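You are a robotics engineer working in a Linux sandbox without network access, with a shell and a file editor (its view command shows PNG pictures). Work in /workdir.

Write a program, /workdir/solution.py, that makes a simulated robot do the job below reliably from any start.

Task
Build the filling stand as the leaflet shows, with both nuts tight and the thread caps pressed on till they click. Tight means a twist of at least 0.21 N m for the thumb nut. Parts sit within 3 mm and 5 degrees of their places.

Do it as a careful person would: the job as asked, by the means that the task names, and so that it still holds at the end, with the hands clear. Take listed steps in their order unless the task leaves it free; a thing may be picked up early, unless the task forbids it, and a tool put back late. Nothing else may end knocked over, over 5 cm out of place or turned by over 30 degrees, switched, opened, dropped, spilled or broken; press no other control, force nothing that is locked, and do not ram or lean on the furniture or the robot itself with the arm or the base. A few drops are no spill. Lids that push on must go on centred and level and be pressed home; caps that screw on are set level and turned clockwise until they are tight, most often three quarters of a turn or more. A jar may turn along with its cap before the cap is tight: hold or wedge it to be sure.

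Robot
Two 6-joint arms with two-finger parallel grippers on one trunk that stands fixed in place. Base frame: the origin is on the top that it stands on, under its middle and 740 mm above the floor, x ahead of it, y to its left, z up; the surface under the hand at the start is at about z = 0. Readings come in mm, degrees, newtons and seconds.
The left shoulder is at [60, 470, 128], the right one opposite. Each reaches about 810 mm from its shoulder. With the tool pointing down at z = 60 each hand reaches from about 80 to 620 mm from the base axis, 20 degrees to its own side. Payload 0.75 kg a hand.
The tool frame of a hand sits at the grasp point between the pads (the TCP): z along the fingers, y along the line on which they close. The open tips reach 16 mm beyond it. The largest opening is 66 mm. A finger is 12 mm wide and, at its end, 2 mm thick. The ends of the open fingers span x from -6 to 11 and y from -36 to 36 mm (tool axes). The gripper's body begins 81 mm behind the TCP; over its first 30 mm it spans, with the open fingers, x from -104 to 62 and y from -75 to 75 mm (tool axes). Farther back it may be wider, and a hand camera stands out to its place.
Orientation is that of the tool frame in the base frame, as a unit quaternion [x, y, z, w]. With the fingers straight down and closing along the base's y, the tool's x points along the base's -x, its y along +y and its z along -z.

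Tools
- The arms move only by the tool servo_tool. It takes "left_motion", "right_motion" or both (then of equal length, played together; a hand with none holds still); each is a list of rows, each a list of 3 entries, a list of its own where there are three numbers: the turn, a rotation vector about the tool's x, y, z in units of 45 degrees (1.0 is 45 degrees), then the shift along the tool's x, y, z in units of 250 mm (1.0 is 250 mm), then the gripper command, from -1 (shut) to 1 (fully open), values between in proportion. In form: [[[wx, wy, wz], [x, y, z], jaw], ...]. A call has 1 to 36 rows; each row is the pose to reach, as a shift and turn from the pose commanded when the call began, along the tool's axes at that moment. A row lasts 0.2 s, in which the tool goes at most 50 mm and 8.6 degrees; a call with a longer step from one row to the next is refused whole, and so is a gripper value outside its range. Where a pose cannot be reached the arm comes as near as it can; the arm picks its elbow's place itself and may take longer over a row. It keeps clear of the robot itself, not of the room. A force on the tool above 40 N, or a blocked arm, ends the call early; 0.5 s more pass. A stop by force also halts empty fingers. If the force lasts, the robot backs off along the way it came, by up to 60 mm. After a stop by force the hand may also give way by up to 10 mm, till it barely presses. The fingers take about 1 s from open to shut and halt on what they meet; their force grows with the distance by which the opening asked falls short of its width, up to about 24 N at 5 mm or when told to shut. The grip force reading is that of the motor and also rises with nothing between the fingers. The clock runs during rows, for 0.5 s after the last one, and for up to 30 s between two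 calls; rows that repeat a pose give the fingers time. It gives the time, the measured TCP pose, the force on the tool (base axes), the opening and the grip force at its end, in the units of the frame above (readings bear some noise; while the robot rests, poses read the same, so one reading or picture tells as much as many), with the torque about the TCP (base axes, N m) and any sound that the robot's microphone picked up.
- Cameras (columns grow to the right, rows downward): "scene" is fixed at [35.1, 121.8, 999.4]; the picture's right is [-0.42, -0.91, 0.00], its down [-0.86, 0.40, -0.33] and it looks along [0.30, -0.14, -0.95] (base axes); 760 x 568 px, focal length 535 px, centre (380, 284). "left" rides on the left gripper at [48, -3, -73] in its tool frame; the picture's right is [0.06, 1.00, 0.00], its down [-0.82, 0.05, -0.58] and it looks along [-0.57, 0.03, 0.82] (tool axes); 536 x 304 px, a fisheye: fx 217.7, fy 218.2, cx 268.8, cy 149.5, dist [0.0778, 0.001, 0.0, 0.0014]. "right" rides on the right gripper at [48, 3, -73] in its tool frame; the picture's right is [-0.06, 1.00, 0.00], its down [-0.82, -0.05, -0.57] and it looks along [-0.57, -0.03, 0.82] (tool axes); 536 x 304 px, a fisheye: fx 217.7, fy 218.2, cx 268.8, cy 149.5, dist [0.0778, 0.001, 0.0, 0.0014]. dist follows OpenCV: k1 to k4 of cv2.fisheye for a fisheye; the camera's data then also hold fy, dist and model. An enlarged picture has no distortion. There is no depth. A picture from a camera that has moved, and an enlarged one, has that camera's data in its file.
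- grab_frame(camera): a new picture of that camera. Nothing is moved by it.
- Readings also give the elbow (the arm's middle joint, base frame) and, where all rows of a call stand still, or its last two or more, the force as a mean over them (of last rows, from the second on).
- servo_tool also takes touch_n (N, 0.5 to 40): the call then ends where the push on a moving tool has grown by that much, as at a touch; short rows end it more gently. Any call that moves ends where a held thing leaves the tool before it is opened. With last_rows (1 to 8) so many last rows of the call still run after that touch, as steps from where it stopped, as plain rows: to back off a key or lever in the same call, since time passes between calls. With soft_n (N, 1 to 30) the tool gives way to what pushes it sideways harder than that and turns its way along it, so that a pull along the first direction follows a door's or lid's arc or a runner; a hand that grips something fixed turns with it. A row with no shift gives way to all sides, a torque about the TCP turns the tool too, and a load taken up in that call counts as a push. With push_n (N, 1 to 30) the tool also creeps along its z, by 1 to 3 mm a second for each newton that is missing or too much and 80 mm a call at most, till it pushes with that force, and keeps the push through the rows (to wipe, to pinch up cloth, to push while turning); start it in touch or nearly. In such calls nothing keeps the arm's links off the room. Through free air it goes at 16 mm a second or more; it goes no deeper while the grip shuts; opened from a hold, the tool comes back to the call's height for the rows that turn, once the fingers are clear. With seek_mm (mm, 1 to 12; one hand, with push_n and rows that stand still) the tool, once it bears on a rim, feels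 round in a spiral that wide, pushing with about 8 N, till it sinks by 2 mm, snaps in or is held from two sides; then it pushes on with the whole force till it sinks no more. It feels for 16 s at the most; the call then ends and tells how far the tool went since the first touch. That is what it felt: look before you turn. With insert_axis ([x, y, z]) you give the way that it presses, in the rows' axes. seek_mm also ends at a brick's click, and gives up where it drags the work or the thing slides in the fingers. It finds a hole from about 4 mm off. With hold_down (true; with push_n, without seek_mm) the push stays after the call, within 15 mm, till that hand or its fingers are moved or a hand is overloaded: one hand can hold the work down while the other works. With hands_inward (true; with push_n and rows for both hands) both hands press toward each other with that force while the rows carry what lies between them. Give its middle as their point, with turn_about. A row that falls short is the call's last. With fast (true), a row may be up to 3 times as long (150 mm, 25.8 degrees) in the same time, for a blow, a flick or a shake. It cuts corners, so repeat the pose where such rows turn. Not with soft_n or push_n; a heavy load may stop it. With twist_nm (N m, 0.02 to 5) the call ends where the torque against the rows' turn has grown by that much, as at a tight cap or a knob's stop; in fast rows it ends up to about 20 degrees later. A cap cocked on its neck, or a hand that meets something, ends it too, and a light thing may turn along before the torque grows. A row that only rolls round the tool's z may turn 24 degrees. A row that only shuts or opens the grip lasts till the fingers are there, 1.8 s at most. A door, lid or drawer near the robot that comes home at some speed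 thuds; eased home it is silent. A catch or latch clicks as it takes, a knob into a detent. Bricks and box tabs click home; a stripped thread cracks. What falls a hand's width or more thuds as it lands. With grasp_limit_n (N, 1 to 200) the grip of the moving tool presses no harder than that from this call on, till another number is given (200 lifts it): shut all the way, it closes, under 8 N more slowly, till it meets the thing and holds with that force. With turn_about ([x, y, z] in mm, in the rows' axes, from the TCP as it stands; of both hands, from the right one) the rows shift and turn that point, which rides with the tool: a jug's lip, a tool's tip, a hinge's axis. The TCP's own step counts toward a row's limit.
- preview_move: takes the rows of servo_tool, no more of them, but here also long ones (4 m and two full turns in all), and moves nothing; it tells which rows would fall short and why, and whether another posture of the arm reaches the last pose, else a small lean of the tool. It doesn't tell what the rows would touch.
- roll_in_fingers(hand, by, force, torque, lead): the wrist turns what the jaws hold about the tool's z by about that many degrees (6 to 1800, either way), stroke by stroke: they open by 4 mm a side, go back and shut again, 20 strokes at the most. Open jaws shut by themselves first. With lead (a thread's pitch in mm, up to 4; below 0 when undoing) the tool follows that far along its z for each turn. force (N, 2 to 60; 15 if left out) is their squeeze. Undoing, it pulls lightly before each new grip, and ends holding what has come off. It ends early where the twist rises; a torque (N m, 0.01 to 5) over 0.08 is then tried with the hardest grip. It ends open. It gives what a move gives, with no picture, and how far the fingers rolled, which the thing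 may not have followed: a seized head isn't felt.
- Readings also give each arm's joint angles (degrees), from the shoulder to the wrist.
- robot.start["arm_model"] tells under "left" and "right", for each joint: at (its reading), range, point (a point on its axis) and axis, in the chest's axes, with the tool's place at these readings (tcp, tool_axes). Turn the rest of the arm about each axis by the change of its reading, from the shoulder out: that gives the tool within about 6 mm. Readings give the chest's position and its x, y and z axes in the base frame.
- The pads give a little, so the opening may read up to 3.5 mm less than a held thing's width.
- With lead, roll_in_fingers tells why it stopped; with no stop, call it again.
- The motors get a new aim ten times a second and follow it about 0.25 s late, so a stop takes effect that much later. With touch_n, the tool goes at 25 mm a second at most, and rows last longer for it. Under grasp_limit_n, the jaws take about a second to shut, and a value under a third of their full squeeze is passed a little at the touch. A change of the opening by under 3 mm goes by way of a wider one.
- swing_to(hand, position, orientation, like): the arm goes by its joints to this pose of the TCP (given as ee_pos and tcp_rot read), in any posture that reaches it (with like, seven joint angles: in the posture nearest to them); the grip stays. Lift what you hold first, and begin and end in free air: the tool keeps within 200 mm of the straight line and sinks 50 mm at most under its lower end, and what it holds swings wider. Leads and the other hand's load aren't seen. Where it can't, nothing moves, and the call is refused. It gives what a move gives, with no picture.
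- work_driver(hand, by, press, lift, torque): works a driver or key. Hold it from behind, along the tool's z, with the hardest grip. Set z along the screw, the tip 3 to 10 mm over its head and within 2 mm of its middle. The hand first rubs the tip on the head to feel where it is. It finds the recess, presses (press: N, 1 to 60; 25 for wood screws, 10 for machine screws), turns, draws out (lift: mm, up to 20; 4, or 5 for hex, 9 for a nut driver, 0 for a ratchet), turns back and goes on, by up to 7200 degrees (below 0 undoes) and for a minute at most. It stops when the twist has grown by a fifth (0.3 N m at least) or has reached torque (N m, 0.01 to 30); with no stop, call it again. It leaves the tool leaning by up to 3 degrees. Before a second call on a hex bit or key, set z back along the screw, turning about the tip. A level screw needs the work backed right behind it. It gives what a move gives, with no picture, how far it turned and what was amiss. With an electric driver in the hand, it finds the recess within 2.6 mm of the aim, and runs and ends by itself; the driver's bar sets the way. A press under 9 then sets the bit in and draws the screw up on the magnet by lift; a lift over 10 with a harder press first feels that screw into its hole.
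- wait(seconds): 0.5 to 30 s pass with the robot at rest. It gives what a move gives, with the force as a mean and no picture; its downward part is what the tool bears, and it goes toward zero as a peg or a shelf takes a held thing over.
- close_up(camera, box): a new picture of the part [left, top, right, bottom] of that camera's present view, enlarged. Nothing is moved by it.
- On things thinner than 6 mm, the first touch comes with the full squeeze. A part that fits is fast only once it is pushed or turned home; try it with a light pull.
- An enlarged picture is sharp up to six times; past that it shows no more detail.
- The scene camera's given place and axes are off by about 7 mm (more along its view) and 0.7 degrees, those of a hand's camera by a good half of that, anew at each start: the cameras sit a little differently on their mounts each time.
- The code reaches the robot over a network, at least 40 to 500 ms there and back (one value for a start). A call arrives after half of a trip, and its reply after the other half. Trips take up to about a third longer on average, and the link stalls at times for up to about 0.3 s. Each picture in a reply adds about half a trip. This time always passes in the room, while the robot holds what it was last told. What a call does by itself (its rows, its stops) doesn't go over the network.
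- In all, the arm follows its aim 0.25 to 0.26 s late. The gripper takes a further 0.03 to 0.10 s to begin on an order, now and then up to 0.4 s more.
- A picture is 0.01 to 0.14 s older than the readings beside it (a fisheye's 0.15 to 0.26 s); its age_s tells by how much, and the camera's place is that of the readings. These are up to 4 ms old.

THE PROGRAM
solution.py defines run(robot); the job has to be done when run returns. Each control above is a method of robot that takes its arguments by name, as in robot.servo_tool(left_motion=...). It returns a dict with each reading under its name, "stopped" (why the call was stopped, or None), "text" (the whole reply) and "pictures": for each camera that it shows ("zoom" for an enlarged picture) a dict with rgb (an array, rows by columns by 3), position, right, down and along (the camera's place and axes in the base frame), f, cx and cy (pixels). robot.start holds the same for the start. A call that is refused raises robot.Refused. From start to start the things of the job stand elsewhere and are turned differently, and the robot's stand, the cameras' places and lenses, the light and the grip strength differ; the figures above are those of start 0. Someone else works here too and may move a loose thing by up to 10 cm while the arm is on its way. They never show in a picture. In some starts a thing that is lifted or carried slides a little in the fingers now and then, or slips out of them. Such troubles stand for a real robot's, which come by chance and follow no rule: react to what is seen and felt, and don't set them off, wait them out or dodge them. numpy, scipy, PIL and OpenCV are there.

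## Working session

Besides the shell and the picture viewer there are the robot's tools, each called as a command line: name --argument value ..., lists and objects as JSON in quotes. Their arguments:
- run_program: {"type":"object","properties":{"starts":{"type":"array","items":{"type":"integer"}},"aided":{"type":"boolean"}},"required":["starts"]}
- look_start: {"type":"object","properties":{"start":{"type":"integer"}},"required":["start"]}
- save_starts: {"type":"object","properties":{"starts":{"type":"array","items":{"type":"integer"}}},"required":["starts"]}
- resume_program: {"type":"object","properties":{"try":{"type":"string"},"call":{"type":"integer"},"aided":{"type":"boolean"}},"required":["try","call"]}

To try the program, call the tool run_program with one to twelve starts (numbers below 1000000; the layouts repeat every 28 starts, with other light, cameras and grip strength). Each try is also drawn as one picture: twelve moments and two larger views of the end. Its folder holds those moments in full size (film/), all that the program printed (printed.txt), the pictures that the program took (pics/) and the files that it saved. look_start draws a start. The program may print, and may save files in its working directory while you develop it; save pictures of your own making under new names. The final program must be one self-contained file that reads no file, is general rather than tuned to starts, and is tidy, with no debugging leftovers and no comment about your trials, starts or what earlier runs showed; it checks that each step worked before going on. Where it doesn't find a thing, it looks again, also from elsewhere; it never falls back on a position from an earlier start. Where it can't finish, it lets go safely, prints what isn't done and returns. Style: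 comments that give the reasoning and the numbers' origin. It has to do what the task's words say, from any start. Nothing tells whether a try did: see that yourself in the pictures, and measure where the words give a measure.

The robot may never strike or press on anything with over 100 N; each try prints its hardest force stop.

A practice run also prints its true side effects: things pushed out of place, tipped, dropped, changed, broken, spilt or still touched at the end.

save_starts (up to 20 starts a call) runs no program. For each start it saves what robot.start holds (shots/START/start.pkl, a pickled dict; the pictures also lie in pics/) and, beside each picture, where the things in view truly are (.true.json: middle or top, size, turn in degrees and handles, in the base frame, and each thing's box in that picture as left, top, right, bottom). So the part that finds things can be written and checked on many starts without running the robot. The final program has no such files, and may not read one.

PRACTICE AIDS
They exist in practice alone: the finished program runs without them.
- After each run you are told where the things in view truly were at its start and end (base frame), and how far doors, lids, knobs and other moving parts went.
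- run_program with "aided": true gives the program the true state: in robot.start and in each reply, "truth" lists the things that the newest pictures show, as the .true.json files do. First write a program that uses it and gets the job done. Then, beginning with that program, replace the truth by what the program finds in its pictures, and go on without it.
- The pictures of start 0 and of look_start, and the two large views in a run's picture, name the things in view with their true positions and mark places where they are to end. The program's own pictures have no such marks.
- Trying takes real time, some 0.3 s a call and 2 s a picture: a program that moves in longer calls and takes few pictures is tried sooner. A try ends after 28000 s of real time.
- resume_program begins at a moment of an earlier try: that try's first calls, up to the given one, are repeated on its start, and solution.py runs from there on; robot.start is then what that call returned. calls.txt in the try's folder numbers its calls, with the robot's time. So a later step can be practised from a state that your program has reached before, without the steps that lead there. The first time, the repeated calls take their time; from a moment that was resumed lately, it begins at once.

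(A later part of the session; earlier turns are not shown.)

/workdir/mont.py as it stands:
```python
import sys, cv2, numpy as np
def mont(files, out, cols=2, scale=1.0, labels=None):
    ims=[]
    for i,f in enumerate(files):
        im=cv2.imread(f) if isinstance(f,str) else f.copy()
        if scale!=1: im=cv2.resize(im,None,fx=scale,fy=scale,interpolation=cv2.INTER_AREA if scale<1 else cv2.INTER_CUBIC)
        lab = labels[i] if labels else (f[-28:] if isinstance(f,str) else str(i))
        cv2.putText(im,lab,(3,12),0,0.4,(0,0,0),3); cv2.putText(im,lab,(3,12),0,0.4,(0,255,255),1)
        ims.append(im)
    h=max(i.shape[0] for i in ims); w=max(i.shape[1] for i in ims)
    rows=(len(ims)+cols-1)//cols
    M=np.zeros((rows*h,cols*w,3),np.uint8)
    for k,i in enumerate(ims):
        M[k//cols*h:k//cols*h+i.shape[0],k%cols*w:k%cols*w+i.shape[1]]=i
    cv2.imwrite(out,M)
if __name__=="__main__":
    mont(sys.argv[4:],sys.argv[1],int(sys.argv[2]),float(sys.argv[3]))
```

```bash
cd /workdir; cat src/h_hands.py
```

```text
# -------------------------------------------------------------------------------------- skills

SEEN, ABSENT = 0.3, 0.2             # the share of its edges that a part shows where it is, and where it isn't
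# How far a part may have slid in the fingers, been pushed on the table, or missed its seat.
SLID, PUSHED, MISSED = spread(3, 4, 6, 3), spread(4, 0, 0, 2), spread(4, 6, 7, 2)
# How a part lies in the fingers just after the grasp. Reflections in a clear part pass for its edges
# at any small tilt, so there the grasp is trusted, and the picture tells only how far it has slid down.
GRASPED, GRASPED_CLEAR = np.array([1, 0.4, 0.8, 0.7 * DEG, 1.5 * DEG, 0.7 * DEG]), np.array([1, 0.4, 4, 0.4 * DEG, 0.4 * DEG, 0])
SNUG = spread(0.5, 0.2, 0.1, 0.15)  # the play in a seat
PITCH, RUN_DOWN = 1.25, 7.7         # of a nut's thread; a nut slides freely down to this height
TIGHT = 0.37                        # N m: the 0.21 asked, 0.07 of friction in the reading, and a margin
STIFFNESS = 0.018 / DEG             # N m by which the twist grows as the wrist turns against a seated nut


class Hands:
    """Looking, taking a part, fitting it and making it fast, with checks at every turn."""

    def __init__(self, robot):
        self.robot = robot
        self.arms = [Arm(robot, "right"), Arm(robot, "left")]
        self.world = World(self.arms, robot.start)
        self.whole = View(robot.start["pictures"]["scene"])

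    # Looking.

    def snap(self, arm, box):
        camera = arm.side if arm else "scene"
        return self.world.view(self.robot.close_up(camera=camera, box=[int(v) for v in box])["pictures"]["zoom"], arm)

    def look(self, arm, part):
        """A picture from the hand, some 75 degrees wide, centred on the part's row."""
        camera = self.world.tool(arm) @ self.world.mounts[arm]
        x, y, z = carry(inv(camera) @ self.world.where(part), part.shape.heart[None])[0]
        lens = self.robot.start["pictures"][arm.side]
        row = np.clip(lens["cy"] + lens["f"] * np.arctan2(y, z), 20, 284)
        return self.snap(arm, [118, row - 20, 418, row + 20])

    def overlook(self, points, margin):
        """A picture from the scene camera, enlarged to these points and so many pixels round them."""
        uv, size = self.whole.project(points), self.whole.size
        return self.snap(None, [*np.clip(uv.min(0) - margin, 0, size - 40), *np.clip(uv.max(0) + margin, 40, size)])

    def inspect(self, arm, part, doubt, from_above=False):
        """Fits a part to new pictures, after the stand if it is on it or about to be.
        Gives the share of the part that showed; a stand that doesn't show where it was is a Trouble."""
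        world = self.world
        stand = [p for p in world.stand() if part.holder and p is not part and not p.shape.clear]
        fit = lambda view: [world.refit(view, stand, PUSHED, SEEN) if stand else 0, world.refit(view, [part], doubt, SEEN)]
        shares = fit(self.look(arm, part))
        if from_above or shares[1] < SEEN or 0 < shares[0] < SEEN:
            shares = np.maximum(shares, fit(self.overlook(carry(world.where(part), part.shape.skin), 25)))
        if 0 < shares[0] < SEEN:
            stand[0].sure = False
            raise Trouble("the stand is not where it was")
        return shares[1]

    # Moving.

    def expect(self, arm, stopped):
        """After a move: a held part must still fill the fingers, and nothing must have stopped the arm."""
        part = arm.load
        if part and part.kind == "cap" and arm.heard and ("snap" in arm.heard or "click" in arm.heard):
            part.fast = True
        elif part and arm.width < arm.held - 4:
            arm.load = part.holder = part.T = None
            raise Trouble(f"the {part.kind} has slipped out of the fingers")
        if stopped:
            raise Trouble(f"the {arm.side} arm was stopped: {stopped}")

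    def move(self, arm, path, step=36.0):
        if not np.isfinite(path).all():
            raise Trouble(f"that is out of the {arm.side} arm's reach")
        self.expect(arm, arm.follow(path, step))

    def drive(self, arm, T):
        goal = self.world.posture(arm, T)
        self.move(arm, route(self.world, arm, goal) if np.isfinite(goal).all() else goal)

    def park(self, arm):
        """Ahead of its own foot, the arm is out of the other one's way and of the scene camera's."""
        T = pose([230, 530 * arm.out, 330], pointing_down(10 * DEG * arm.out))
        if norm((self.world.tool(arm) - T)[:3, 3]) > 30:
            self.drive(arm, T)

    def travel(self, arm, T):
        for other in self.arms:
            if other is not arm:
                self.park(other)
        self.drive(arm, T)

    def slide(self, arm, T, step=12.0):
        """Moves the tool in a straight line."""
        here = self.world.tool(arm)
        twist = to_twist(inv(here) @ T)
        shares = np.linspace(0, 1, 2 + int(norm(twist[:3]) / 20))[1:]
        self.move(arm, self.world.posture(arm, here @ from_twist(np.outer(shares, twist))), step)

    def lift(self, arm, height, step=16.0):
        self.move(arm, climb(arm, arm.q)[1:1 + int(np.ceil(height / 20))], step=step)

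    def settle(self, arm, point, target, within, heights, heading=None):
        """Brings a point of the tool over a target: within so many mm, between two heights.
        Shoulder and elbow stick and then jump by millimetres, so the wrist does the fine work.
        If the heights leave a gap, the point will sink on the arc that the shoulder alone gives.
        `heading` is a direction on the tool and the one it is to have; it counts at 100 mm."""
        for tries in range(16):
            T, J = self.world.tool(arm), arm.jacobian(self.world.true_joints(arm, arm.q), point)
            miss, change = target - carry(T, point[None])[0], np.zeros(6)
            # If it takes long, the fingertips may be resting on something, so the heights creep up.
            low, high = np.add(heights, 0.3 * max(tries - 4, 0))
            rise = 0.0 if low < -miss[2] < high else miss[2] + (low + high) / 2
            miss -= J[1, :3] / J[1, 2] * (miss[2] if heights[0] > 0 else rise)
            miss[2] = np.cross(T[:3, :3] @ heading[0], heading[1])[2] if heading else 0
            off = norm(miss * [1, 1, 100])
            if not rise and off < within * (1 + tries / 10):
                return
            # A straight wrist can't steer both ways; then the swivel, and at last the elbow, helps.
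            pair = next((p for p in ([3, 4], [0, 4]) if norm(J[p, :2], -2) > 90), [0, 2])
            joints = pair + [5] * bool(heading)
            change[joints] = np.linalg.lstsq(J[joints][:, [0, 1, 5][:len(joints)]].T, miss[:len(joints)], rcond=None)[0]
            change = change.clip(-1.5 * DEG, 1.5 * DEG)
            change[1] = np.clip(bool(rise) * (rise - change @ J[:, 2]) / J[1, 2], -1.5 * DEG, 1.5 * DEG)
            self.expect(arm, arm.nudge(change))
        if off > within + 4 or abs(rise) > 8:
            raise Trouble(f"the {arm.side} hand does not get to where it should")

    def sink(self, arm, point, height, pushes=4):
        """Lowers a point of the tool to a height by the shoulder alone. Where it lands on something,
        each further push is about 2 N harder, from some 4 N on. Gives what is left of the way."""
        left = lambda: carry(self.world.tool(arm), point[None])[0, 2] - height
        idle, lever = 0, -arm.jacobian(arm.q, point)[1, 2]
        arm.aim_big_joints_at_rest()
        while left() > 0 and idle < pushes and not (arm.load and arm.load.fast):
            before, shoulder = left(), arm.q[1]
            self.expect(arm, arm.nudge(np.eye(6)[1] * (min(before, 2) + idle + 0.5) / lever, free=False))
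            idle = idle + 1 if min(before - left(), (arm.q[1] - shoulder) * lever) < 0.3 else 0
        return left()

    def press(self, arm, force, **options):
        """Has the robot push straight down for two seconds, however the tool leans."""
        arm.send([arm.aim] * 10, push_n=force, insert_axis=(-self.world.tool(arm)[2, :3]).tolist(), **options)
        self.expect(arm, None)

    # Handling.

    def pick(self, plan):
        world, arm, part, handling = self.world, plan.arm, plan.part, HANDLING[plan.part.kind]
        grip, width = handling.grips[plan.grip], handling.widths[plan.grip]
        grasp = lambda: world.where(part) @ handling.spins[plan.pick_spin] @ grip
        arm.opening = open_for(width)
        part.tried.append(grasp())
        self.travel(arm, raised(grasp(), HOVER))
        world.unsettle(part, spread(1, 0, 0))
        if self.inspect(arm, part, PUSHED) < SEEN:
            part.sure = False
            raise Trouble(f"the {part.kind} is not where it was")
        self.slide(arm, raised(grasp(), 1.5))
        self.settle(arm, PAD, carry(grasp(), PAD[None])[0], 1.0, (-2, 2))
        held = inv(world.tool(arm)) @ grasp() @ inv(grip)
        self.expect(arm, arm.grip(0, grasp_limit_n=handling.squeeze))
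        # The pads give by up to 3.5 mm.
        if not -4.5 < arm.width - width < 2:
            met, part.sure = arm.width, False
            arm.grip(open_for(width))
            raise Trouble(f"the fingers met {met:.0f} mm instead of the {part.kind}")
        # The fingers centre it between them; along them it stays where it was.
        pads = carry(grip, PAD[None])
        held[1, 3] -= carry(held, pads)[0, 1]
        height = max(HOVER, handling.clear + 14) if part.holder else HOVER
        part.origin = part.origin if part.holder else world.where(part)
        doubt = GRASPED_CLEAR if part.shape.clear else GRASPED * [1, 1, 1, 1, 1, bool(part.shape.boxes)]
        world.put(part, held, doubt, arm, pads[0])
        arm.load, arm.held, part.seated = part, arm.width, False
        self.lift(arm, height)

    def place(self, plan):
        """Fits the held part into its seat and lets go; it is let go only when it is down.
        A clear part gets one go only, since a miss tilts it in the fingers, which no picture tells."""
        world, arm, part, seat, handling = self.world, plan.arm, plan.part, plan.seat, HANDLING[plan.part.kind]
        seated = lambda: seat_pose(world, seat) @ handling.spins[plan.place_spin]
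        over = lambda height: raised(seated(), height) @ inv(world.on_holder(part))
        top = handling.clear + 14 if seat.holder else HOVER
        part.tried.append(over(0))
        self.travel(arm, over(top))
        for attempt in range(1 if part.shape.clear else 4):
            if seat.holder and seat.holder.kind == "funnel":
                world.unsettle(seat.holder, spread(0.7, 0, 0.4))            # it has play in the rail
            slid = spread(0, 4, 0) if part.shape.clear else SLID
            if self.inspect(arm, part, slid, from_above=attempt > 0 or bool(part.shape.boxes)) < SEEN and seat.holder:
                raise Trouble(f"the {part.kind} doesn't show in the fingers")
            if self.insert(plan, seated(), over, feeling=attempt > 1):
                return self.release(plan)
            self.slide(arm, over(top))
            world.unsettle(part, SLID / 4 * (not part.shape.clear))
            world.unsettle(world.stand()[0], PUSHED / 4)
        raise Trouble(f"the {part.kind} does not go in")

    def insert(self, plan, seated, over, feeling):
        """One go at bringing the part down to the pose `seated`; tells whether it may be let go."""
        world, arm, part, holder, handling = self.world, plan.arm, plan.part, plan.seat.holder, HANDLING[plan.part.kind]
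        entry, foot = (handling.entry, handling.foot) if holder else (0, 0)
        nose, floor, part.fast = world.on_holder(part)[:3, 3], seated[2, 3], False
        heading = (world.on_holder(part)[:3, 0], seated[:3, 0]) if part.shape.boxes else None
        height = lambda: world.where(part)[2, 3] - floor
        entered = lambda: height() < max(entry - 2.8, 2) or part.fast
        self.slide(arm, over(entry + foot + 6))
        self.settle(arm, nose, raised(seated, entry)[:3, 3], 0.4 if holder else 1.5, (foot + 2, foot + 7), heading)
        self.sink(arm, nose, floor + (handling.inside if holder else 0.5))
        if not holder:
            return True
        # Feeling round would tilt a funnel, which is loose in the rail.
        if feeling and not entered() and holder.kind != "funnel":
            self.press(arm, 4, seek_mm=4)
        # A nut slides down by its own weight; pushed on, it would tip in the fingertips and jam.
        if part.kind == "nut" or not entered():
            return entered()
        if part.kind == "cap":
            for force in (10, 20):
                if not part.fast:
                    self.press(arm, force)
            return part.fast or height() < 2.5
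        if height() > 12:
            self.slide(arm, over(3.0), step=8.0)
        elif handling.loose and height() < 7:
            self.settle(arm, nose, seated[:3, 3], 0.7, (0.1, 8))
        # If it is well in and stops short, it has slid in the fingers or binds, and drops home when let go.
        return self.sink(arm, nose, floor + 0.3) < np.clip(0.45 * entry, 2.5, 12) or part.shape.clear

    def release(self, plan):
        """Opens the fingers, draws back, and looks whether the part sits as the task asks."""
        world, arm, part, seat = self.world, plan.arm, plan.part, plan.seat
        arm.load, above = None, (inv(seat_pose(world, seat)) @ world.where(part))[2, 3]
        doubt = spread(0.7, 0.5, 0.6, 0.3 * bool(part.shape.boxes)) if seat.holder else STANDING
        world.put(part, seat.T, doubt, seat.holder)
        part.sure = False
        self.expect(arm, arm.grip(open_for(HANDLING[part.kind].widths[plan.grip])))
        self.lift(arm, HOVER)
        shown = self.inspect(arm, part, MISSED, from_above=bool(part.shape.boxes))
        if shown < SEEN and above > 5:
            world.put(part, raised(seat.T, above), doubt, seat.holder)
            shown = self.inspect(arm, part, MISSED)
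        part.sure, off = shown >= SEEN, inv(seat.T) @ world.on_holder(part)
        if not seat.holder or 0 < shown < ABSENT:
            return
        if part.kind == "nut":                   # anywhere on its stud will do, as turning takes it down
            part.seated = norm(off[:2, 3]) < 3
        else:
            # A clear part is placed less exactly by a picture; but if it isn't down, it is 13 mm up.
            near = norm(off[:3, 3]) < (7 if part.shape.clear else 3)
            part.seated = part.fast if part.kind == "cap" else near and between(off[:3, 2], Z) < 4 * DEG
            if part.seated and part.kind != "funnel":    # the seat holds it more exactly than the picture tells
                world.put(part, seat.T, SNUG, seat.holder)

    def tighten(self, nut, home):
        """Runs a nut down to its seat at height `home`, stroke by stroke. A stop on torque comes so
        late that it would drag the stand round. So the wrist turns swiftly only while the nut is
        surely free, 2.2 mm or more over its seat by the pictures, and feels its way from there."""
        world = self.world
        arm, lean, first, last = plan_strokes(world, nut)
        start = lambda: over_nut(world, arm, nut, lean, [first])[0]
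        middle = lambda: carry(world.where(nut), NUT_GRIP * Z[None])[0]
        arm.opening, reckoned, lead = open_for(28), RUN_DOWN, PITCH / (2 * np.pi)
        # At full stretch the hand can rise only on the shoulder's arc.
        self.travel(arm, world.tool(arm, start() - 2.5 * DEG * np.eye(6)[1]))
        for _ in range(int(1.5 * RUN_DOWN / lead / (last - first)) + 5):
            world.unsettle(nut, spread(0, 1.5, 0))
            if self.inspect(arm, nut, MISSED) < SEEN:
                nut.sure = False
                raise Trouble("the nut is not on its stud")
            height = world.on_holder(nut)[2, 3] - home
            window = (-2.5 - np.clip(height - 1, 0, 3), 2.5)
            if norm(carry(world.tool(arm), PAD[None] * Z)[0] - middle()) > 10:
                self.move(arm, [start()], 12.0)
            self.settle(arm, PAD * Z, middle(), 0.7, window)
            self.expect(arm, arm.grip(0, grasp_limit_n=200))
            free = min(first + (min(height, reckoned + 0.5) - 2.2) / lead, last)
            if arm.width > 22:
                # Until the thread has caught, the hand presses down; then it just follows more easily.
                stopped = arm.roll(max(free, arm.q[5]), 8 * DEG, 1.2 if height > RUN_DOWN - 1 else 0.5, twist_nm=0.08)
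                nut.fast = bool(stopped or free < last) and self.wrench(arm, last) and height < 4
            reckoned = height - (arm.q[5] - first) * lead
            arm.opening = open_for(28)
            self.expect(arm, arm.roll(arm.q[5], DEG))
            if nut.fast:
                world.put(nut, pose(nut.T[:3, 3] * [1, 1, 0] + home * Z), SNUG, nut.holder)
                return self.lift(arm, HOVER)
            self.settle(arm, PAD * Z, middle(), 2.5, (window[0], 6))
            self.expect(arm, arm.roll(first, 20 * DEG))
        raise Trouble("the nut does not get tight")

    def wrench(self, arm, last):
        """Turns on by steps, each of which could not quite bring the twist to TIGHT, until the
        nut bears that twist or the stroke ends. Once the twist rises, the stroke may go 30 degrees farther."""
        twists = [0.1]
        while arm.width > 22 and len(twists) < 45 and arm.q[5] < last + 30 * DEG * (twists[-1] > TIGHT / 2):
            step = np.clip(0.75 * (TIGHT - twists[-1]) / STIFFNESS, 2 * DEG, 14 * DEG)
            if arm.send(arm.aim + np.outer([0.5, 1, 1], step * np.eye(6)[5])):
                break
            twists.append(arm.twist)
            # A weak grip may slip a little below the mark.
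            if np.mean(twists[-2:]) > TIGHT or (len(twists) > 6 and np.mean(twists[-6:]) > TIGHT - 0.06):
                return True
        return False
```

```bash
cd /workdir; wc -l runs/017_start38/trace.txt; tail -80 runs/017_start38/trace.txt | cut -c1-220
```

```text
337 runs/017_start38/trace.txt
 809    sink 2.6 -> -0.5 rel [-0.4  0.2 -0.2] 1
 812    fit funnel seated hand f83 moved [-0.7  0.1 -0.9 -0.5  0.   0. ] stand94 
 812 PLACED funnel seated True sure True fast False [-0.7  0.1 -0.9 -0.5  0.   0. ]
 812 PICK strainer [ 143. -336.    1.] right cost 0.3 lean 10 to [ 313. -181.  218.]
 814    fit strainer loose hand s99 moved [ 0.3 -0.1 -0.1  0.   0.   0. ] 
 815    settle [-0.1 -0.3  1.2] -> [-0.1 -0.3  1.2] 0
 816    grip 10.6
 819    fit strainer held hand s90 moved [ 0.8 -0.  -0.3 -0.1 -0.2 -0. ] stand92 
 822    settle [-0.3 -0.3  6. ] -> [-1.1 -1.5  6.3] 2
 826    sink 10.3 -> -1.4 rel [-0.2 -0.4 14.6] 4
 829    sink 2.1 -> -0.0 rel [-0.3 -0.2  0.3] 2
 832    fit strainer seated hand s99 moved [ 0.   0.6  0.3 -0.1  0.2  0. ] stand86 
 832 PLACED strainer seated True sure True fast False [0. 0. 0. 0. 0. 0.]
 832 PICK strainer [ 326. -419.    1.] right cost 0.1 lean 0 to [ 315. -113.  219.]
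 834    fit strainer loose hand s85 moved [ 0.6  0.  -0.3 -0.  -0.   0. ] 
 835    settle [-0.2 -0.6  1.6] -> [-0.2 -0.6  1.6] 0
 836    grip 10.5
 839    fit strainer held hand s97 moved [ 0.2  0.1 -0.3  0.2 -0.3 -0. ] stand85 
 842    settle [0.  0.4 4.2] -> [-0.4 -1.3  4.3] 2
 845    sink 8.3 -> -0.6 rel [-0.6 -0.3 15.4] 3
 854    sink 1.9 -> 0.3 rel [ 0.8 -0.2  0.6] 8
 857    fit strainer seated hand s99 moved [ 0.7  0.5  0.1 -0.2  0.4  0. ] stand84 
 857 PLACED strainer seated True sure True fast False [0. 0. 0. 0. 0. 0.]
 857 PICK strainer [ 500. -288.    1.] right cost 0.8 lean 10 to [317. -45. 218.]
 859    fit strainer loose hand s93 moved [ 0.4 -0.1 -0.2 -0.  -0.   0. ] 
 860    settle [ 0.1 -0.3  1.2] -> [ 0.1 -0.3  1.2] 0
 861    grip 10.5
 864    fit strainer held hand s97 moved [ 0.3 -0.  -0.3  0.   0.1 -0. ] stand86 
 868    settle [-0.4 -1.2  8.1] -> [-0.3 -0.9  3. ] 3
 872    sink 7.0 -> -1.1 rel [-1.1 -0.2 14.9] 4
 878    sink 3.6 -> 1.2 rel [ 0.5 -0.5  1.5] 5
 881    fit strainer seated hand s81 moved [ 0.5  0.4  0.1 -0.1  0.3  0. ] stand86 
 881 PLACED strainer seated True sure True fast False [0. 0. 0. 0. 0. 0.]
 881 PICK lid [414. 217.  -0.] left cost 3.4 lean 0 to [200.   0.   0.]
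 884    fit lid loose hand l97 moved [ 1.1 -0.9 -0.4  0.  -0.  -0. ] 
 886    settle [-0.1 -0.1  3.5] -> [-0.5  0.2  0.8] 1
 887    grip 13.4
 890    fit lid held hand l93 moved [ 0.3  0.  -0.4 -0.2  1.  -0. ] stand58 
 893    settle [0.4 2.1 5.2] -> [ 1.1 -1.7  5.4] 2
 895    sink 4.9 -> -0.1 rel [0.5 0.3 0.4] 2
 898    fit lid loose hand l97 moved [ 0.2 -0.5  0.1 -0.1 -0.   0. ] 
 898 PLACED lid seated False sure True fast False [ 0.2 -0.5  0.1 -0.1 -0.   0. ]
 898 PICK lid [ 65. 151.  -0.] left cost 2.6 lean 30 to [317. -45. 232.]
 900    fit lid loose hand l90 moved [ 0.5 -1.3  0.   0.   0.1 -0. ] 
 902    settle [1.  0.9 2.2] -> [-0.5 -0.4  0.2] 1
 903    grip 13.7
 906    fit lid held hand l90 moved [-0.8  0.2 -0.9  0.   0.8  0. ] stand91 
 908    settle [0.8 1.2 4.3] -> [-0.4  0.8  4.5] 1
 911    sink 8.5 -> -2.8 rel [-1.7  0.2 -0.3] 3
 911    sink -0.6 -> -0.6 rel [-1.7  0.2 -0.3] 0
 914    fit lid seated hand l93 moved [  9.8   2.2 -11.5  -0.4   0.5   0. ] stand61 
 914 PLACED lid seated False sure True fast False [  9.8   2.2 -11.5  -0.4   0.5   0. ]
 914 PICK lid [200.  -0.   0.] right cost 0.4 lean 0 to [ 314. -181.  231.]
 917    fit lid loose hand l97 moved [ 0.4  1.1 -0.1  0.  -0.1 -0. ] 
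 918    settle [ 0.2 -0.2  0.9] -> [ 0.2 -0.2  0.9] 0
 919    grip 13.9
 922    fit lid held hand l94 moved [-1.1 -0.   4.8  0.2  0.9 -0. ] stand92 
 924    settle [-0.1  0.2  5.4] -> [-1.4 -1.6  5.6] 1
 929    sink 9.6 -> -1.1 rel [-1.7 -0.2  1.4] 5
 933    sink 1.1 -> 0.9 rel [-1.9 -0.3  1.2] 4
 936    fit lid seated hand l93 moved [0.4 0.1 0.  0.2 0.3 0. ] stand93 
 936 PLACED lid seated True sure True fast False [0. 0. 0. 0. 0. 0.]
 936 PICK lid [165.  92.  -0.] right cost 0.4 lean 0 to [ 315. -113.  232.]
 938    fit lid loose hand l96 moved [-0.2 -0.2  0.1  0.1 -0.  -0. ] 
 939    settle [-0.8  0.2 -0.1] -> [-0.8  0.2 -0.1] 0
 940    grip 13.5
 943    fit lid held hand l91 moved [ 1.5  0.   0.7  0.2 -0.1 -0. ] stand86 
 946    settle [-0.5 -0.7  7.1] -> [-1.1 -0.9  5.4] 2
 950    sink 9.4 -> -1.8 rel [-1.9  0.5  0.7] 4
 951    sink 0.4 -> -0.2 rel [-2.4  0.5  0.1] 1
 954    fit lid seated hand l95 moved [-1.6  0.8  0.4  0.  -0.   0. ] stand83 
 954 PLACED lid seated True sure True fast False [0. 0. 0. 0. 0. 0.]
 954 TROUBLE no hand finds a way to bring a lid to its place
 954 TROUBLE no hand finds a way to bring a lid to its place
 988 SURVEY 22 missing [] cpu 9 [ 53. 137.  32.] []
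 988 TROUBLE no hand finds a way to bring a lid to its place
1022 SURVEY 22 missing [] cpu 10 [ 53. 137.  32.] []
1022 TROUBLE no hand finds a way to bring a lid to its place
1059 SURVEY 22 missing [] cpu 10 [ 53. 137.  32.] []
1059 TROUBLE no hand finds a way to bring a lid to its place
```

```bash
cd /workdir; ls runs/017_start38 | head -20; ls runs/017_start38/ov_* | tail -30; cat tmp/t22.py; cat exp/off.py; cat exp/trace.py
```

```text
calls.pkl
calls.txt
film
film.png
fits
ov_0045_tray.jpg
ov_0051_tray.jpg
ov_0052_tray_scene.jpg
ov_0073_tray.jpg
ov_0074_tray_scene.jpg
ov_0076_bottle.jpg
ov_0083_bottle.jpg
ov_0110_bottle.jpg
ov_0112_bottle.jpg
ov_0118_bottle.jpg
ov_0144_bottle.jpg
ov_0146_bottle.jpg
ov_0152_bottle.jpg
ov_0171_bottle.jpg
ov_0173_spacer.jpg
runs/017_start38/ov_0744_funnel.jpg
runs/017_start38/ov_0750_funnel.jpg
runs/017_start38/ov_0764_funnel.jpg
runs/017_start38/ov_0766_funnel.jpg
runs/017_start38/ov_0772_funnel.jpg
runs/017_start38/ov_0787_funnel.jpg
runs/017_start38/ov_0790_funnel.jpg
runs/017_start38/ov_0795_funnel.jpg
runs/017_start38/ov_0812_funnel.jpg
runs/017_start38/ov_0814_strainer.jpg
runs/017_start38/ov_0819_strainer.jpg
runs/017_start38/ov_0832_strainer.jpg
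runs/017_start38/ov_0834_strainer.jpg
runs/017_start38/ov_0839_strainer.jpg
runs/017_start38/ov_0857_strainer.jpg
runs/017_start38/ov_0859_strainer.jpg
runs/017_start38/ov_0864_strainer.jpg
runs/017_start38/ov_0881_strainer.jpg
runs/017_start38/ov_0884_lid.jpg
runs/017_start38/ov_0890_lid.jpg
runs/017_start38/ov_0898_lid.jpg
runs/017_start38/ov_0900_lid.jpg
runs/017_start38/ov_0906_lid.jpg
runs/017_start38/ov_0914_lid.jpg
runs/017_start38/ov_0917_lid.jpg
runs/017_start38/ov_0922_lid.jpg
runs/017_start38/ov_0936_lid.jpg
runs/017_start38/ov_0938_lid.jpg
runs/017_start38/ov_0943_lid.jpg
runs/017_start38/ov_0954_lid.jpg
exec(open('/workdir/exp/off.py').read())
run,name,a,b=sys.argv[1],sys.argv[2],int(sys.argv[3]),int(sys.argv[4]); C=calls(run)
for i in range(a,b):
    n,k,r,t=C[i]
    if isinstance(r,dict) and 'time' in r:
        side='left' if 'left_motion' in k or k.get('hand')=='left' else 'right'
        print(i,len(k.get(side+'_motion',[])),r['time'],r[side+'_ee_pos'],r[side+'_gripper_width'],[(t['centre'],t['tilt']) for t in r['truth'] if name in t['name']],r.get('heard') or '')
# offline helpers: loads the library and the logged calls of a try
import sys,glob,pickle,json,time,os
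sys.path.insert(0,'/workdir')
for _f in sorted(glob.glob('/workdir/src/*.py')): exec(compile(open(_f).read(),_f,'exec'))
from mont import mont
np.set_printoptions(precision=2,suppress=True,linewidth=190)
def calls(run):
    out=[]; f=open(run+'/calls.pkl','rb')
    while True:
        try: out.append(pickle.load(f))
        except Exception: break
    files=sorted([p for p in glob.glob(run+'/pics/*.png') if '/000_' not in p],key=lambda p:int(os.path.basename(p).split('_')[0])); i=0
    for n,k,r,t in out:
        if isinstance(r,dict):
            for cam,p in r['pictures'].items():
                if n=='start': p['file']=f'{run}/pics/000_{cam}.png'
                else: p['file']=files[i] if i<len(files) else None; i+=1
    return out
def rgb(p): return cv2.imread(p['file'])[...,::-1].copy()
class Fake:
    class Refused(Exception): pass
    def __init__(s,st): s.start=st
def survey(run,limit=None):
    """World and views of a logged try; nothing fitted yet"""
    C=calls(run); robot=Fake(C[0][2]); arms=[Arm(robot,s) for s in('right','left')]; W=World(arms,robot.start); V=[]
    for n,k,r,t in C[1:]:
        if not isinstance(r,dict): continue
        if 'time' in r and not r['pictures']:
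            for a in arms: a.read(r)
        for p in r['pictures'].values():
            if 'dist' in p and p.get('model')=='fisheye': continue
            arm={'right':arms[0],'left':arms[1]}.get(k['camera']); p=dict(p,rgb=rgb(p)); v=W.view(p,arm); v.file=p['file']; V.append(v)
            if limit and len(V)>=limit: return C,W,V
    return C,W,V
def draw(W,v,parts=None,s=1.5,fingers=False):
    im=cv2.resize(cv2.imread(v.file),None,fx=s,fy=s,interpolation=cv2.INTER_CUBIC); parts=parts or W.parts; T=v.T
    E=W.edges(v,parts,W.x); T2=v.T; v.T=T
    dot=lambda u,c: cv2.circle(im,tuple(np.round(((u+.5)*s-.5)*8).astype(int).tolist()),5,c,-1,cv2.LINE_AA,3)
    for p,e in zip(parts,E):
        for u in v.project(carry(W.where(p),e[:,:3])): dot(u,(255,0,255))
    if fingers and v.arm:
        for sd in(1,-1):
            F=FINGER*[1,sd,1]+[0,sd*v.width/2,0]; uv=v.project(carry(W.tool(v.arm,v.q),F[:12]))
            cv2.polylines(im,[cv2.convexHull(((uv+.5)*s).astype(np.int32))],True,(0,255,255))
    return im
def truth(run):
    return calls(run)[0][2].get('truth')
def calibrated(run):
    C,W,V=survey(run,20); tr={t['name']:t for t in truth(run)}
    P=[W.add(k,pose([*tr[n]['centre'][:2],z],turn(2,tr[n]['yaw']*DEG)),spread(2,dz,.05,1)) for k,n,z,dz in(('base','stand base',0,.1),('tray','drip tray',0,.1),('rail','funnel rail',14,.5))]
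    out=[[W.fit(v,P) for v in V] for rep in range(2)]
    return C,W,V,np.array(out)
def ortho(V,z=0,s=1.,xs=(-50,780),ys=(-620,620)):
    y,x=np.meshgrid(np.arange(ys[1],ys[0],-1/s),np.arange(xs[1],xs[0],-1/s)); Q=np.stack([x,y,0*x+z],-1); L=[]
    for v in V:
        uv=v.project(Q); a=sample(v.lab,uv); a[~v.inside(uv)]=np.nan; L.append(a)
    return L
def restore(W,f):
    x,P,parts=pickle.load(open(f,'rb'))
    for k,T,h in parts: p=W.add(k); p.T=T; p.hue=h or None; p.pivot=np.zeros(3)
    W.x,W.P=x,P
import pickle as _pk
def load_job(path, robot):
    class U(_pk.Unpickler):
        def persistent_load(s, i):
            return robot if i == 'robot' else SHAPES[i[6:]] if i.startswith('shape') else globals()[i[6:]]
    J=U(open(path, 'rb')).load()
    for p in (J[0] if isinstance(J,tuple) else J.world).parts:
        if getattr(p,'pivot',None) is None: p.pivot=np.zeros(3)
    return J
def view_at(J,C,i):
    for n,k,r,t in C[i::-1]:
        if isinstance(r,dict) and 'right_ee_pos' in r:
            for a in J.arms: a.read(r)
            break
    p=C[i][2]['pictures']['zoom']; arm={'right':J.arms[0],'left':J.arms[1]}.get(C[i][1]['camera']); v=J.world.view(dict(p,rgb=rgb(p)),arm); v.file=p['file']; return v
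def load_fit(run,C,i):
    W,v,parts,sus,least=load_job(f'{run}/fits/{i:04d}.pkl',Fake(C[0][2])); W.P=np.float64(W.P)
    p=C[i][2]['pictures'].get('zoom') or C[i][2]['pictures']['scene']; u=View(dict(p,rgb=rgb(p))); v.lab,v.field,v.file=u.lab,u.field,p['file']
    return W,v,parts,sus,least
def fits(run): return [int(os.path.basename(f)[:4]) for f in sorted(glob.glob(run+'/fits/*.pkl'))]


# ---- development only: traces and saved states ----
import os as _os, pickle as _pk, time as _tm, sys as _sys, traceback as _tb, marshal as _ms, types as _ty
np.set_printoptions(precision=2, suppress=True, linewidth=200)
_LOG = open('trace.txt', 'w')
def LOG(*a):
    print('%4d' % COUNT[0], *a, file=_LOG, flush=True)
def overlay(W, v, parts, tag):
    im = cv2.cvtColor(np.uint8(np.clip(cv2.cvtColor(v.lab, cv2.COLOR_Lab2RGB), 0, 1) * 255), cv2.COLOR_RGB2BGR)
    for i, (p, e) in enumerate(zip(parts, W.edges(v, parts, W.x))):
        for u in v.project(carry(W.where(p), e[:, :3])):
            cv2.circle(im, tuple(np.round(u * 8).astype(int).tolist()), 5, (255, 0, 255) if i == 0 else (0, 255, 255), -1, cv2.LINE_AA, 3)
    cv2.imwrite('ov_%04d_%s.jpg' % (COUNT[0], tag), im)
def tw(T):
    t = to_twist(T); return np.r_[t[:3], t[3:] / DEG]
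def rel(s, P):
    d = (s.world.where(P.part) - seat_pose(s.world, P.seat))[:3, 3]; y = unit(s.world.tool(P.arm)[:3, 1] * [1, 1, 0])
    return np.array([d @ np.cross(Z, y), d @ y, d[2]]).round(1)
def wrap(cls, name):
    def deco(g):
        f = getattr(cls, name); setattr(cls, name, lambda s, *a, **k: g(f, s, *a, **k))
    return deco
_LAST = ['']
@wrap(World, 'refit')
def _(f, s, view, parts, doubt, least):
    _os.makedirs('fits', exist_ok=True); stand = parts[0].kind == 'base'
    if _JOB[0] and not _os.path.exists('fits/%04d.pkl' % COUNT[0]):
        with open('fits/%04d.pkl' % COUNT[0], 'wb') as o:
            keep = s.clutter, s.P, view.lab, view.field; s.clutter = view.lab = view.field = None; s.P = np.float32(s.P)
            try: _P(o).dump((s, view, parts, doubt, least))
            except Exception as e: LOG('no dump', repr(e))
            s.clutter, s.P, view.lab, view.field = keep
    before = s.on_holder(parts[0]); r = f(s, view, parts, doubt, least); moved = tw(inv(before) @ s.on_holder(parts[0])).round(1)
    if stand:
        _LAST[0] = 'stand%.0f %s' % (100 * r, moved[[0, 1, 5]] if norm(moved) > 1 else '')
        return r
    LOG('   fit', parts[0].kind, 'held' if isinstance(parts[0].holder, Arm) else 'seated' if parts[0].holder else 'loose', 'hand' if view.arm else 'scene',
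        '%s%.0f' % (parts[0].kind[0], 100 * r), 'moved', moved, _LAST[0]); _LAST[0] = ''
    overlay(s, view, parts + [p for p in s.stand() if parts[0].holder and p is not parts[0]], parts[0].kind + ('' if view.arm else '_scene'))
    return r
@wrap(Hands, 'press')
def _(f, s, arm, force, **k):
    b = rel(s, s.plan); f(s, arm, force, **k); LOG('   press', force, k, b, '->', rel(s, s.plan))
@wrap(Hands, 'settle')
def _(f, s, arm, point, target, *a, **k):
    n = COUNT[0]; m = lambda: carry(s.world.tool(arm), point[None])[0] - target
    b = m()
    try: f(s, arm, point, target, *a, **k)
    finally: LOG('   settle', b.round(1), '->', m().round(1), COUNT[0] - n)
@wrap(Hands, 'sink')
def _(f, s, arm, point, height, *a):
    n = COUNT[0]; m = lambda: carry(s.world.tool(arm), point[None])[0] - height * Z
    b = m(); r = f(s, arm, point, height, *a); P = s.plan
    LOG('   sink %.1f -> %.1f' % (b[2], r), 'rel', rel(s, P), COUNT[0] - n); return r
@wrap(Arm, 'read')
def _(f, s, reply):
    f(s, reply)
    if reply is not s.robot.start and (reply.get('stopped') or reply.get('heard')): LOG('   !!', reply.get('stopped'), reply.get('heard'), 'w', s.width)
@wrap(Arm, 'grip')
def _(f, s, w, **k):
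    r = f(s, w, **k)
    if not w: LOG('   grip', s.width)
    return r
@wrap(Hands, 'pick')
def _(f, s, P):
    g = HANDLING[P.part.kind].grips[P.grip]
    LOG('PICK', P.part.kind, s.world.where(P.part)[:3, 3].round(), P.arm.side, 'cost %.1f lean %.0f' % (P.cost, between(-g[:3, 2], Z) / DEG), 'to', seat_pose(s.world, P.seat)[:3, 3].round()); return f(s, P)
@wrap(Hands, 'place')
def _(f, s, P):
    s.plan = P; f(s, P); LOG('PLACED', P.part.kind, 'seated', P.part.seated, 'sure', P.part.sure, 'fast', P.part.fast, tw(inv(P.seat.T) @ s.world.on_holder(P.part)).round(1))
@wrap(Job, 'survey')
def _(f, s):
    t = _tm.process_time(); old = {p: s.world.where(p) for p in s.world.placed()}; f(s); new = s.world.placed()
    LOG('SURVEY', len(new), 'missing', [p.kind for p in s.world.parts if p not in new], 'cpu %.0f' % (_tm.process_time() - t), np.round(np.array(s.hues or 0) / DEG),
        [(p.kind, tw(s.world.where(p)).round().tolist()) for p in new if old and (p not in old or norm((old[p] - s.world.where(p))[:3, 3]) > 4)])
class _P(_pk.Pickler):
    def persistent_id(s, o):
        if o is _JOB[0].robot: return 'robot'
        if isinstance(o, Shape): return 'shape ' + [k for k, v in SHAPES.items() if v is o][0]
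        if isinstance(o, type) and o.__name__ in ('Arm', 'World', 'Part', 'Hands', 'Job', 'View', 'Errors', 'Seat', 'Plan', 'Clutter', 'Solid'): return 'class ' + o.__name__
    def reducer_override(s, o):
        if type(o).__name__ in ('Errors', 'Seat', 'Plan'): return type(o), tuple(o)
        if type(o).__name__ in ('Arm', 'World', 'Part', 'Hands', 'Job', 'View', 'Clutter', 'Solid'): return object.__new__, (type(o),), o.__dict__
        return NotImplemented
def load_job(path, robot):
    class U(_pk.Unpickler):
        def persistent_load(s, i):
            return robot if i == 'robot' else SHAPES[i[6:]] if i.startswith('shape') else globals()[i[6:]]
    return U(open(path, 'rb')).load()
_JOB = [None]
@wrap(Job, 'advance')
def _(f, s, kind):
    _JOB[0] = s; _os.makedirs('states', exist_ok=True); whole = s.hands.whole; whole.lab = whole.field = None
    try:
        with open('states/%04d_%s.pkl' % (COUNT[0], kind), 'wb') as o: _P(o).dump(s)
    except Exception as e: LOG('no dump', repr(e))
    try:
        return f(s, kind)
    except Trouble as e:
        LOG('TROUBLE', e); raise
    except Exception as e:
        LOG('EXC', _tb.format_exc()); raise
@wrap(Hands, 'tighten')
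def _(f, s, nut, home):
    LOG('TIGHTEN', s.world.where(nut)[:3, 3].round()); f(s, nut, home); LOG('TIGHT')
@wrap(Arm, 'roll')
def _(f, s, to, *a, **k):
    q = s.q[5]; r = f(s, to, *a, **k)
    if k: LOG('   roll %.0f -> %.0f (%.0f) twist %.2f w %.1f elbow %.0f' % (q / DEG, s.q[5] / DEG, to / DEG, s.twist, s.width, s.q[2] / DEG))
    return r
@wrap(Hands, 'wrench')
def _(f, s, arm, last):
    T = []; send = arm.send
    def spy(*a, **k):
        r = send(*a, **k); T.append('%.2f' % arm.twist); return r
    arm.send = spy
    try: r = f(s, arm, last)
    finally: del arm.send
    LOG('   wrench', r, 'to %.0f w %.1f' % (arm.q[5] / DEG, arm.width), *T); return r
```

```bash
cd /workdir; cat src/e_world.py
```

```text
# --------------------------------------------------------------------------------------- world

def spread(xy, z, tilt, spin=0.0):
    """Standard deviations of a pose's six numbers, from millimetres and degrees."""
    return np.array([xy, xy, z, tilt * DEG, tilt * DEG, spin * DEG])


# An arm's readings are off by a constant in each joint (most at the wrist), by a sag that grows
# with the lever, by a small rest that changes over some 40 degrees of travel, and by where its
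# foot truly stands. The cameras' doubts are those that the robot's description gives.
OFFSET_DOUBT = np.array([0.7, 0.6, 0.6, 2.0, 2.0, 2.4]) * DEG
SAG_DOUBT, DRIFT_DOUBT, DRIFT_LENGTH = np.full(6, 0.3 * DEG), np.full(6, 0.1 * DEG), 40 * DEG
FOOT_DOUBT, MOUNT_DOUBT, SCENE_DOUBT = spread(6, 2, 0.2), spread(2.8, 5, 0.35, 0.35), spread(6, 10, 0.6, 0.6)
Errors = collections.namedtuple("Errors", "offset sag drift foot mount")


class Part:
    """A thing whose pose is a part of the filter's state. It rests on the table (holder None),
    on another part, or in an arm's hand, and T is its pose on that holder (None if lost).
    sure: it was there when last looked for; seated: it is in a seat; fast: tight or clicked;
    origin: where it was taken off the table; tried: the tool's poses in earlier goes at it."""

    def __init__(self, kind, slots):
        self.kind, self.shape, self.slots = kind, SHAPES[kind], slots
        self.holder = self.T = self.hue = self.pivot = self.origin = None
        self.sure, self.seated, self.fast, self.tried = True, False, False, []


class World:
    """The Kalman filter over the errors of arms and cameras and the poses of all parts."""

    def __init__(self, arms, start):
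        self.arms, self.parts, self.dice = arms, [], np.random.default_rng(0)
        self.x, self.P = np.zeros(0), np.zeros((0, 0))
        self.clutter = None
        self.scene = self.new_slots(SCENE_DOUBT)
        self.errors, self.mounts, self.drifted_at = {}, {}, {}
        for arm in arms:
            self.errors[arm] = Errors(*map(self.new_slots, (OFFSET_DOUBT, SAG_DOUBT, DRIFT_DOUBT, FOOT_DOUBT, MOUNT_DOUBT)))
            self.mounts[arm] = inv(arm.tool(arm.q)) @ camera_pose(start["pictures"][arm.side])
            self.drifted_at[arm] = arm.q

    def new_slots(self, doubt):
        slots = len(self.x) + np.arange(6)
        self.x, self.P = np.pad(self.x, (0, 6)), np.pad(self.P, (0, 6))
        self.P[slots, slots] = doubt ** 2
        return slots

    def add(self, kind):
        self.parts.append(Part(kind, self.new_slots(np.zeros(6))))
        return self.parts[-1]

    def placed(self):
        """The parts whose place is known."""
        known = lambda part: part.T is not None and (not isinstance(part.holder, Part) or known(part.holder))
        return [part for part in self.parts if known(part)]

    def stand(self):
        """The base, and what has been put on it."""
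        return [part for part in self.placed() if part.kind == "base" or isinstance(part.holder, Part)]

    def put(self, part, T, doubt, holder=None, pivot=np.zeros(3)):
        """Starts the part's estimate anew, at a pose on its holder; if it tilts, then about the pivot."""
        part.T, part.holder, part.pivot = T, holder, pivot
        self.x[part.slots] = self.P[part.slots] = self.P[:, part.slots] = 0
        self.P[part.slots, part.slots] = doubt ** 2

    def unsettle(self, part, doubt):
        self.P[part.slots, part.slots] += doubt ** 2

    def true_joints(self, arm, q, x=None):
        x, slots = self.x if x is None else x, self.errors[arm]
        return q + x[..., slots.offset] + x[..., slots.drift] + x[..., slots.sag] * arm.lever(q)

    def foot(self, arm, x=None):
        shift = from_twist((self.x if x is None else x)[..., self.errors[arm].foot])
        return pose(arm.shoulder) @ shift @ pose(-arm.shoulder)

    def tool(self, arm, q=None, x=None):
        """Where the tool truly is when the joints read q."""
        return self.foot(arm, x) @ arm.tool(self.true_joints(arm, arm.q if q is None else q, x))

    def posture(self, arm, T):
        """What the joints must read so that the tool truly is at T; NaN if they can't."""
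        q = arm.solve(inv(self.foot(arm)) @ T)
        q = 2 * q - self.true_joints(arm, q)
        return np.where(((q > LOWEST) & (q < HIGHEST)).all(-1, keepdims=True), q, np.nan)

    def arm_solids(self, arm, x=None):
        foot = self.foot(arm, x)
        return [(foot @ T, solid) for T, solid in arm_solids(arm, self.true_joints(arm, arm.q, x), arm.width)]

    def camera(self, view, x):
        if view.arm is None:
            return view.given @ from_twist(x[..., self.scene])
        return self.tool(view.arm, view.q, x) @ self.mounts[view.arm] @ from_twist(x[..., self.errors[view.arm].mount])

    def on_holder(self, part, x=None):
        return part.T @ pose(part.pivot) @ from_twist((self.x if x is None else x)[..., part.slots]) @ pose(-part.pivot)

    def where(self, part, x=None):
        T = self.on_holder(part, x)
        if isinstance(part.holder, Arm):
            return self.tool(part.holder, None, x) @ T
        return self.where(part.holder, x) @ T if part.holder else T

    def view(self, picture, arm=None):
        if arm is None:
            view = View(picture)
        else:
            # The camera's place is read more finely than the tool's, and at the picture's time.
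            q = arm.q
            for _ in range(2):
                T = arm.tool(q)
                miss = to_twist(inv(T) @ camera_pose(picture) @ inv(self.mounts[arm])).reshape(2, 3) @ T[:3, :3].T
                weighted = arm.jacobian(q) * np.repeat([1, 100.0 ** 2], 3)
                q = q + np.linalg.solve(weighted @ arm.jacobian(q).T + 25 * np.eye(6), weighted @ miss.ravel())
            arm.q = q
            view = View(picture, arm, q, arm.width)
        view.T = self.camera(view, self.x)
        view.others = [solid for other in self.arms if other is not arm for solid in self.arm_solids(other)]
        return view

    def screens(self, view, x=None):
        """The arms as they stood in the picture; of the camera's own arm only the fingers show."""
        if view.arm is None:
            return view.others
        T = self.tool(view.arm, view.q, x)
        return view.others + [(T @ pose(side * view.width / 2 * Y), solid) for side, solid in FINGERS.items()]

    def solids(self, parts, x=None):
        return [(T, solid) for part in parts for T in [self.where(part, x)] for solid in part.shape.solids]

    def from_clutter(self, points):
        return self.clutter.distance(points) if self.clutter else np.full(len(points), np.inf)

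    def vacant(self, points):
        """Which points lie in no known part."""
        return np.all([solid.distance(carry(inv(T), points)) > 1 for T, solid in self.solids(self.placed())], 0)

    def visible(self, view, points, x=None, but=()):
        """Which points (base frame) are in the picture and behind no arm or opaque part."""
        eye, seen = view.T[:3, 3], view.inside(view.project(points))
        rays = unit(points - eye)
        # The arms are grown a little, as their edges must not be taken for those of a part.
        screens = [(T, solid, 1.0, None) for T, solid in self.screens(view, x)]
        screens += [(T, solid, -0.1, p.shape) for p in self.placed() if not p.shape.clear and p not in but for T, solid in self.solids([p], x)]
        for T, solid, grown, shape in screens:
            to = carry(T, solid.middle[None])[0] - eye
            near = np.flatnonzero(seen & (to @ to - (rays @ to) ** 2 < (solid.radius + 2) ** 2))
            if len(near):
                own, own_eye = carry(inv(T), points[near]), carry(inv(T), eye[None])[0]
                seen[near] = ~solid.hides(own, own_eye, grown)
                if shape and shape.mouth:
                    at_top = own + (own_eye - own) * (shape.height - own[:, 2:]) / (own_eye[2] - own[:, 2:])
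                    seen[near] |= (np.maximum(norm(at_top[:, :2], axis=1), norm(own[:, :2], axis=1)) < shape.mouth) & (own[:, 2] > shape.widest[1])
        return seen

    def edges(self, view, parts, x):
        """Each part's edge samples that this view should show."""
        view.T = self.camera(view, x)
        poses = [self.where(part, x) for part in parts]
        edges = [part.shape.seen_from((inv(T) @ view.T)[:3, 3]) for part, T in zip(parts, poses)]
        seen = self.visible(view, np.vstack([carry(T, e[:, :3]) for T, e in zip(poses, edges)]), x)
        return [e[s] for e, s in zip(edges, np.split(seen, np.cumsum([len(e) for e in edges])))]

    def relative(self, view, parts, x):
        back = inv(self.camera(view, x))
        return np.stack([back @ self.where(part, x) for part in parts], -3)

    def linearise(self, view, parts, x):
        """The parts' poses in the camera's axes, and how their twists depend on the state."""
        T = self.relative(view, parts, np.vstack([x, x + 1e-5 * np.eye(len(x))]))
        D = inv(T[0]) @ T[1:] / 1e-5
        H = np.concatenate([D[..., :3, 3], (D[..., [2, 0, 1], [1, 2, 0]] - D[..., [1, 2, 0], [2, 0, 1]]) / 2], -1)
        return T[0], H.reshape(len(x), -1).T

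    def drift(self, view):
        slots = self.errors[view.arm].drift
        kept = np.exp(-norm(view.q - self.drifted_at[view.arm]) / DRIFT_LENGTH)
        self.drifted_at[view.arm] = view.q
        self.x[slots] *= kept
        self.P[slots] *= kept
        self.P[:, slots] *= kept
        self.P[slots, slots] += (1 - kept ** 2) * DRIFT_DOUBT ** 2

    def rough_fit(self, view, parts):
        """Where the state's doubt spans more than a few pixels, the nearest edges are the wrong
        ones. So states are drawn within that doubt and bred on ever sharper edge fields."""
        H = self.linearise(view, parts, self.x)[1]
        scale = np.tile([1, 1, 1, 100, 100, 100], len(parts))[:, None] * H
        sizes, ways = np.linalg.eigh(scale @ self.P @ scale.T)
        modes = (self.P @ scale.T @ ways[:, sizes > 0.01] / np.sqrt(sizes[sizes > 0.01])).T
        edges = self.edges(view, parts, self.x)
        thin = 1 + sum(map(len, edges)) // 220
        edges = [e[::thin] for e in edges]

        def pixels(draws, ahead=0.0):
            T = self.relative(view, parts, self.x + draws @ modes)
            return np.hstack([view.pixels(carry(T[:, i], e[:, :3] + ahead * e[:, 3:])) for i, e in enumerate(edges)])

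        best = np.zeros((1, len(modes)))
        uv = pixels(best)
        if uv.shape[1] < 8 or not len(modes):
            return self.x
        tangents = pixels(best, 1.0) - uv
        weight = np.minimum(norm(tangents, axis=-1), 4)
        doubt = np.median(norm(pixels(self.dice.normal(size=(30, len(modes)))) - uv, axis=-1))
        jitter = 1.3
        while jitter * doubt > 1.6:
            count = 1200 if len(best) == 1 and doubt > 8 else 400
            draws = np.vstack([best, np.resize(best, (count, len(modes))) + jitter * self.dice.normal(size=(count, len(modes)))])
            blur = max(1.0, jitter * doubt / 8)
            merit = (view.agreement(pixels(draws), tangents, blur) * weight).sum(1) / weight.sum()
            merit -= 0.004 * merit.max() * (draws ** 2).sum(1) * min(1, 6 / len(modes))
            best, jitter = draws[np.argsort(-merit)[:25]], jitter * 0.5
        return self.x + best[0] @ modes

    def fit(self, view, parts, least=0.0):
        """Fits the parts' edges to the picture. Gives each part's share of edges that were found
        (NaN if it is out of sight), and keeps the result unless a share is under `least`."""
        if view.arm:
            self.drift(view)
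        x = self.rough_fit(view, parts)
        for step, reach in enumerate((5, 4, 3, 2.5, 2, 2)):
            if step % 2 == 0:
                edges = self.edges(view, parts, x)
                H = self.linearise(view, parts, x)[1]
                PH = self.P @ H.T
            information, pull, shares = np.zeros((len(H), len(H))), np.zeros(len(H)), np.full(len(parts), np.nan)
            for i, (T, e) in enumerate(zip(self.relative(view, parts, x), edges)):
                if len(e) < 8:
                    continue
                rows, way, weight, shares[i] = self.measure(view, T, e, reach)
                own = slice(6 * i, 6 * i + 6)
                information[own, own] = rows.T @ (rows * weight[:, None])
                pull[own] = rows.T @ (weight * (way + rows @ H[own] @ (x - self.x)))
            gain = PH @ np.linalg.inv(np.eye(len(H)) + information @ H @ PH)
            x = self.x + gain @ pull
        if not (shares < least).any():
            self.x, self.P = x, self.P - gain @ information @ PH.T
            self.P = (self.P + self.P.T) / 2
        view.T = self.camera(view, self.x)
        return shares

    def refit(self, view, parts, doubt, least):
        """Like fit, for a part and those on it. If it shows poorly it is tried again with the doubt
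        added, and taken to have shifted if it then shows clearly better. Gives its share (0 if
        it is out of sight). The base hardly shows once built on, so tray and rail speak for it too."""
        x, P, own = self.x, self.P, [part is parts[0] or bool(part.shape.boxes) for part in parts]

        def attempt(added):
            self.x, self.P = x.copy(), P.copy()
            self.unsettle(parts[0], added)
            shares = self.fit(view, parts)[own]
            return np.nansum(shares) / max(np.isfinite(shares).sum(), 1), (self.x, self.P)

        share, state = attempt(0)
        # What shows through a clear part is easily taken for it.
        to_beat = max(share + (0.15 if parts[0].shape.clear else 0.12), 0.4)
        for _ in range(2 if share < 0.55 else 1) if 0 < share < 0.8 else ():
            shifted = attempt(doubt)
            if shifted[0] > max(to_beat, share):
                share, state = shifted
        self.x, self.P = state if share >= least else (x, P)
        return share

    @staticmethod
    def measure(view, T, edges, reach):
        """Per edge sample: how a twist of the part moves it across the edge, how far off the
        edge was found, and the weight of that. Then the share of samples that lie on an edge."""
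        points = carry(T, edges[:, :3])
        uv = view.pixels(points)
        tangents = view.pixels(points + edges[:, 3:] @ T[:3, :3].T) - uv
        normals = unit(tangents[:, ::-1] * [1, -1])
        zoom = view.f / points[:, 2:]
        across = (np.c_[normals, -(normals * points[:, :2]).sum(1) / points[:, 2]] * zoom) @ T[:3, :3]
        way, clear = view.nearest_edges(uv, normals, reach)
        # An edge is placed to 0.4 pixels and the model is true to 0.2 mm. Neighbouring samples
        # err alike, so a part counts as 25 independent ones at the most.
        noise = 0.4 ** 2 + (0.2 * zoom[:, 0]) ** 2
        length = np.minimum(norm(tangents, axis=1) / 6, 1)
        weight = length * clear / (1 + way ** 2 / (noise * reach)) ** 2
        share = (length * np.minimum(2 * clear, 1) * (way ** 2 < 5 * noise)).sum() / length.sum() + 1e-6
        return np.c_[across, np.cross(edges[:, :3], across)], way, weight * min(1, 25 / (weight.sum() + 1e-9)) / noise, share
```

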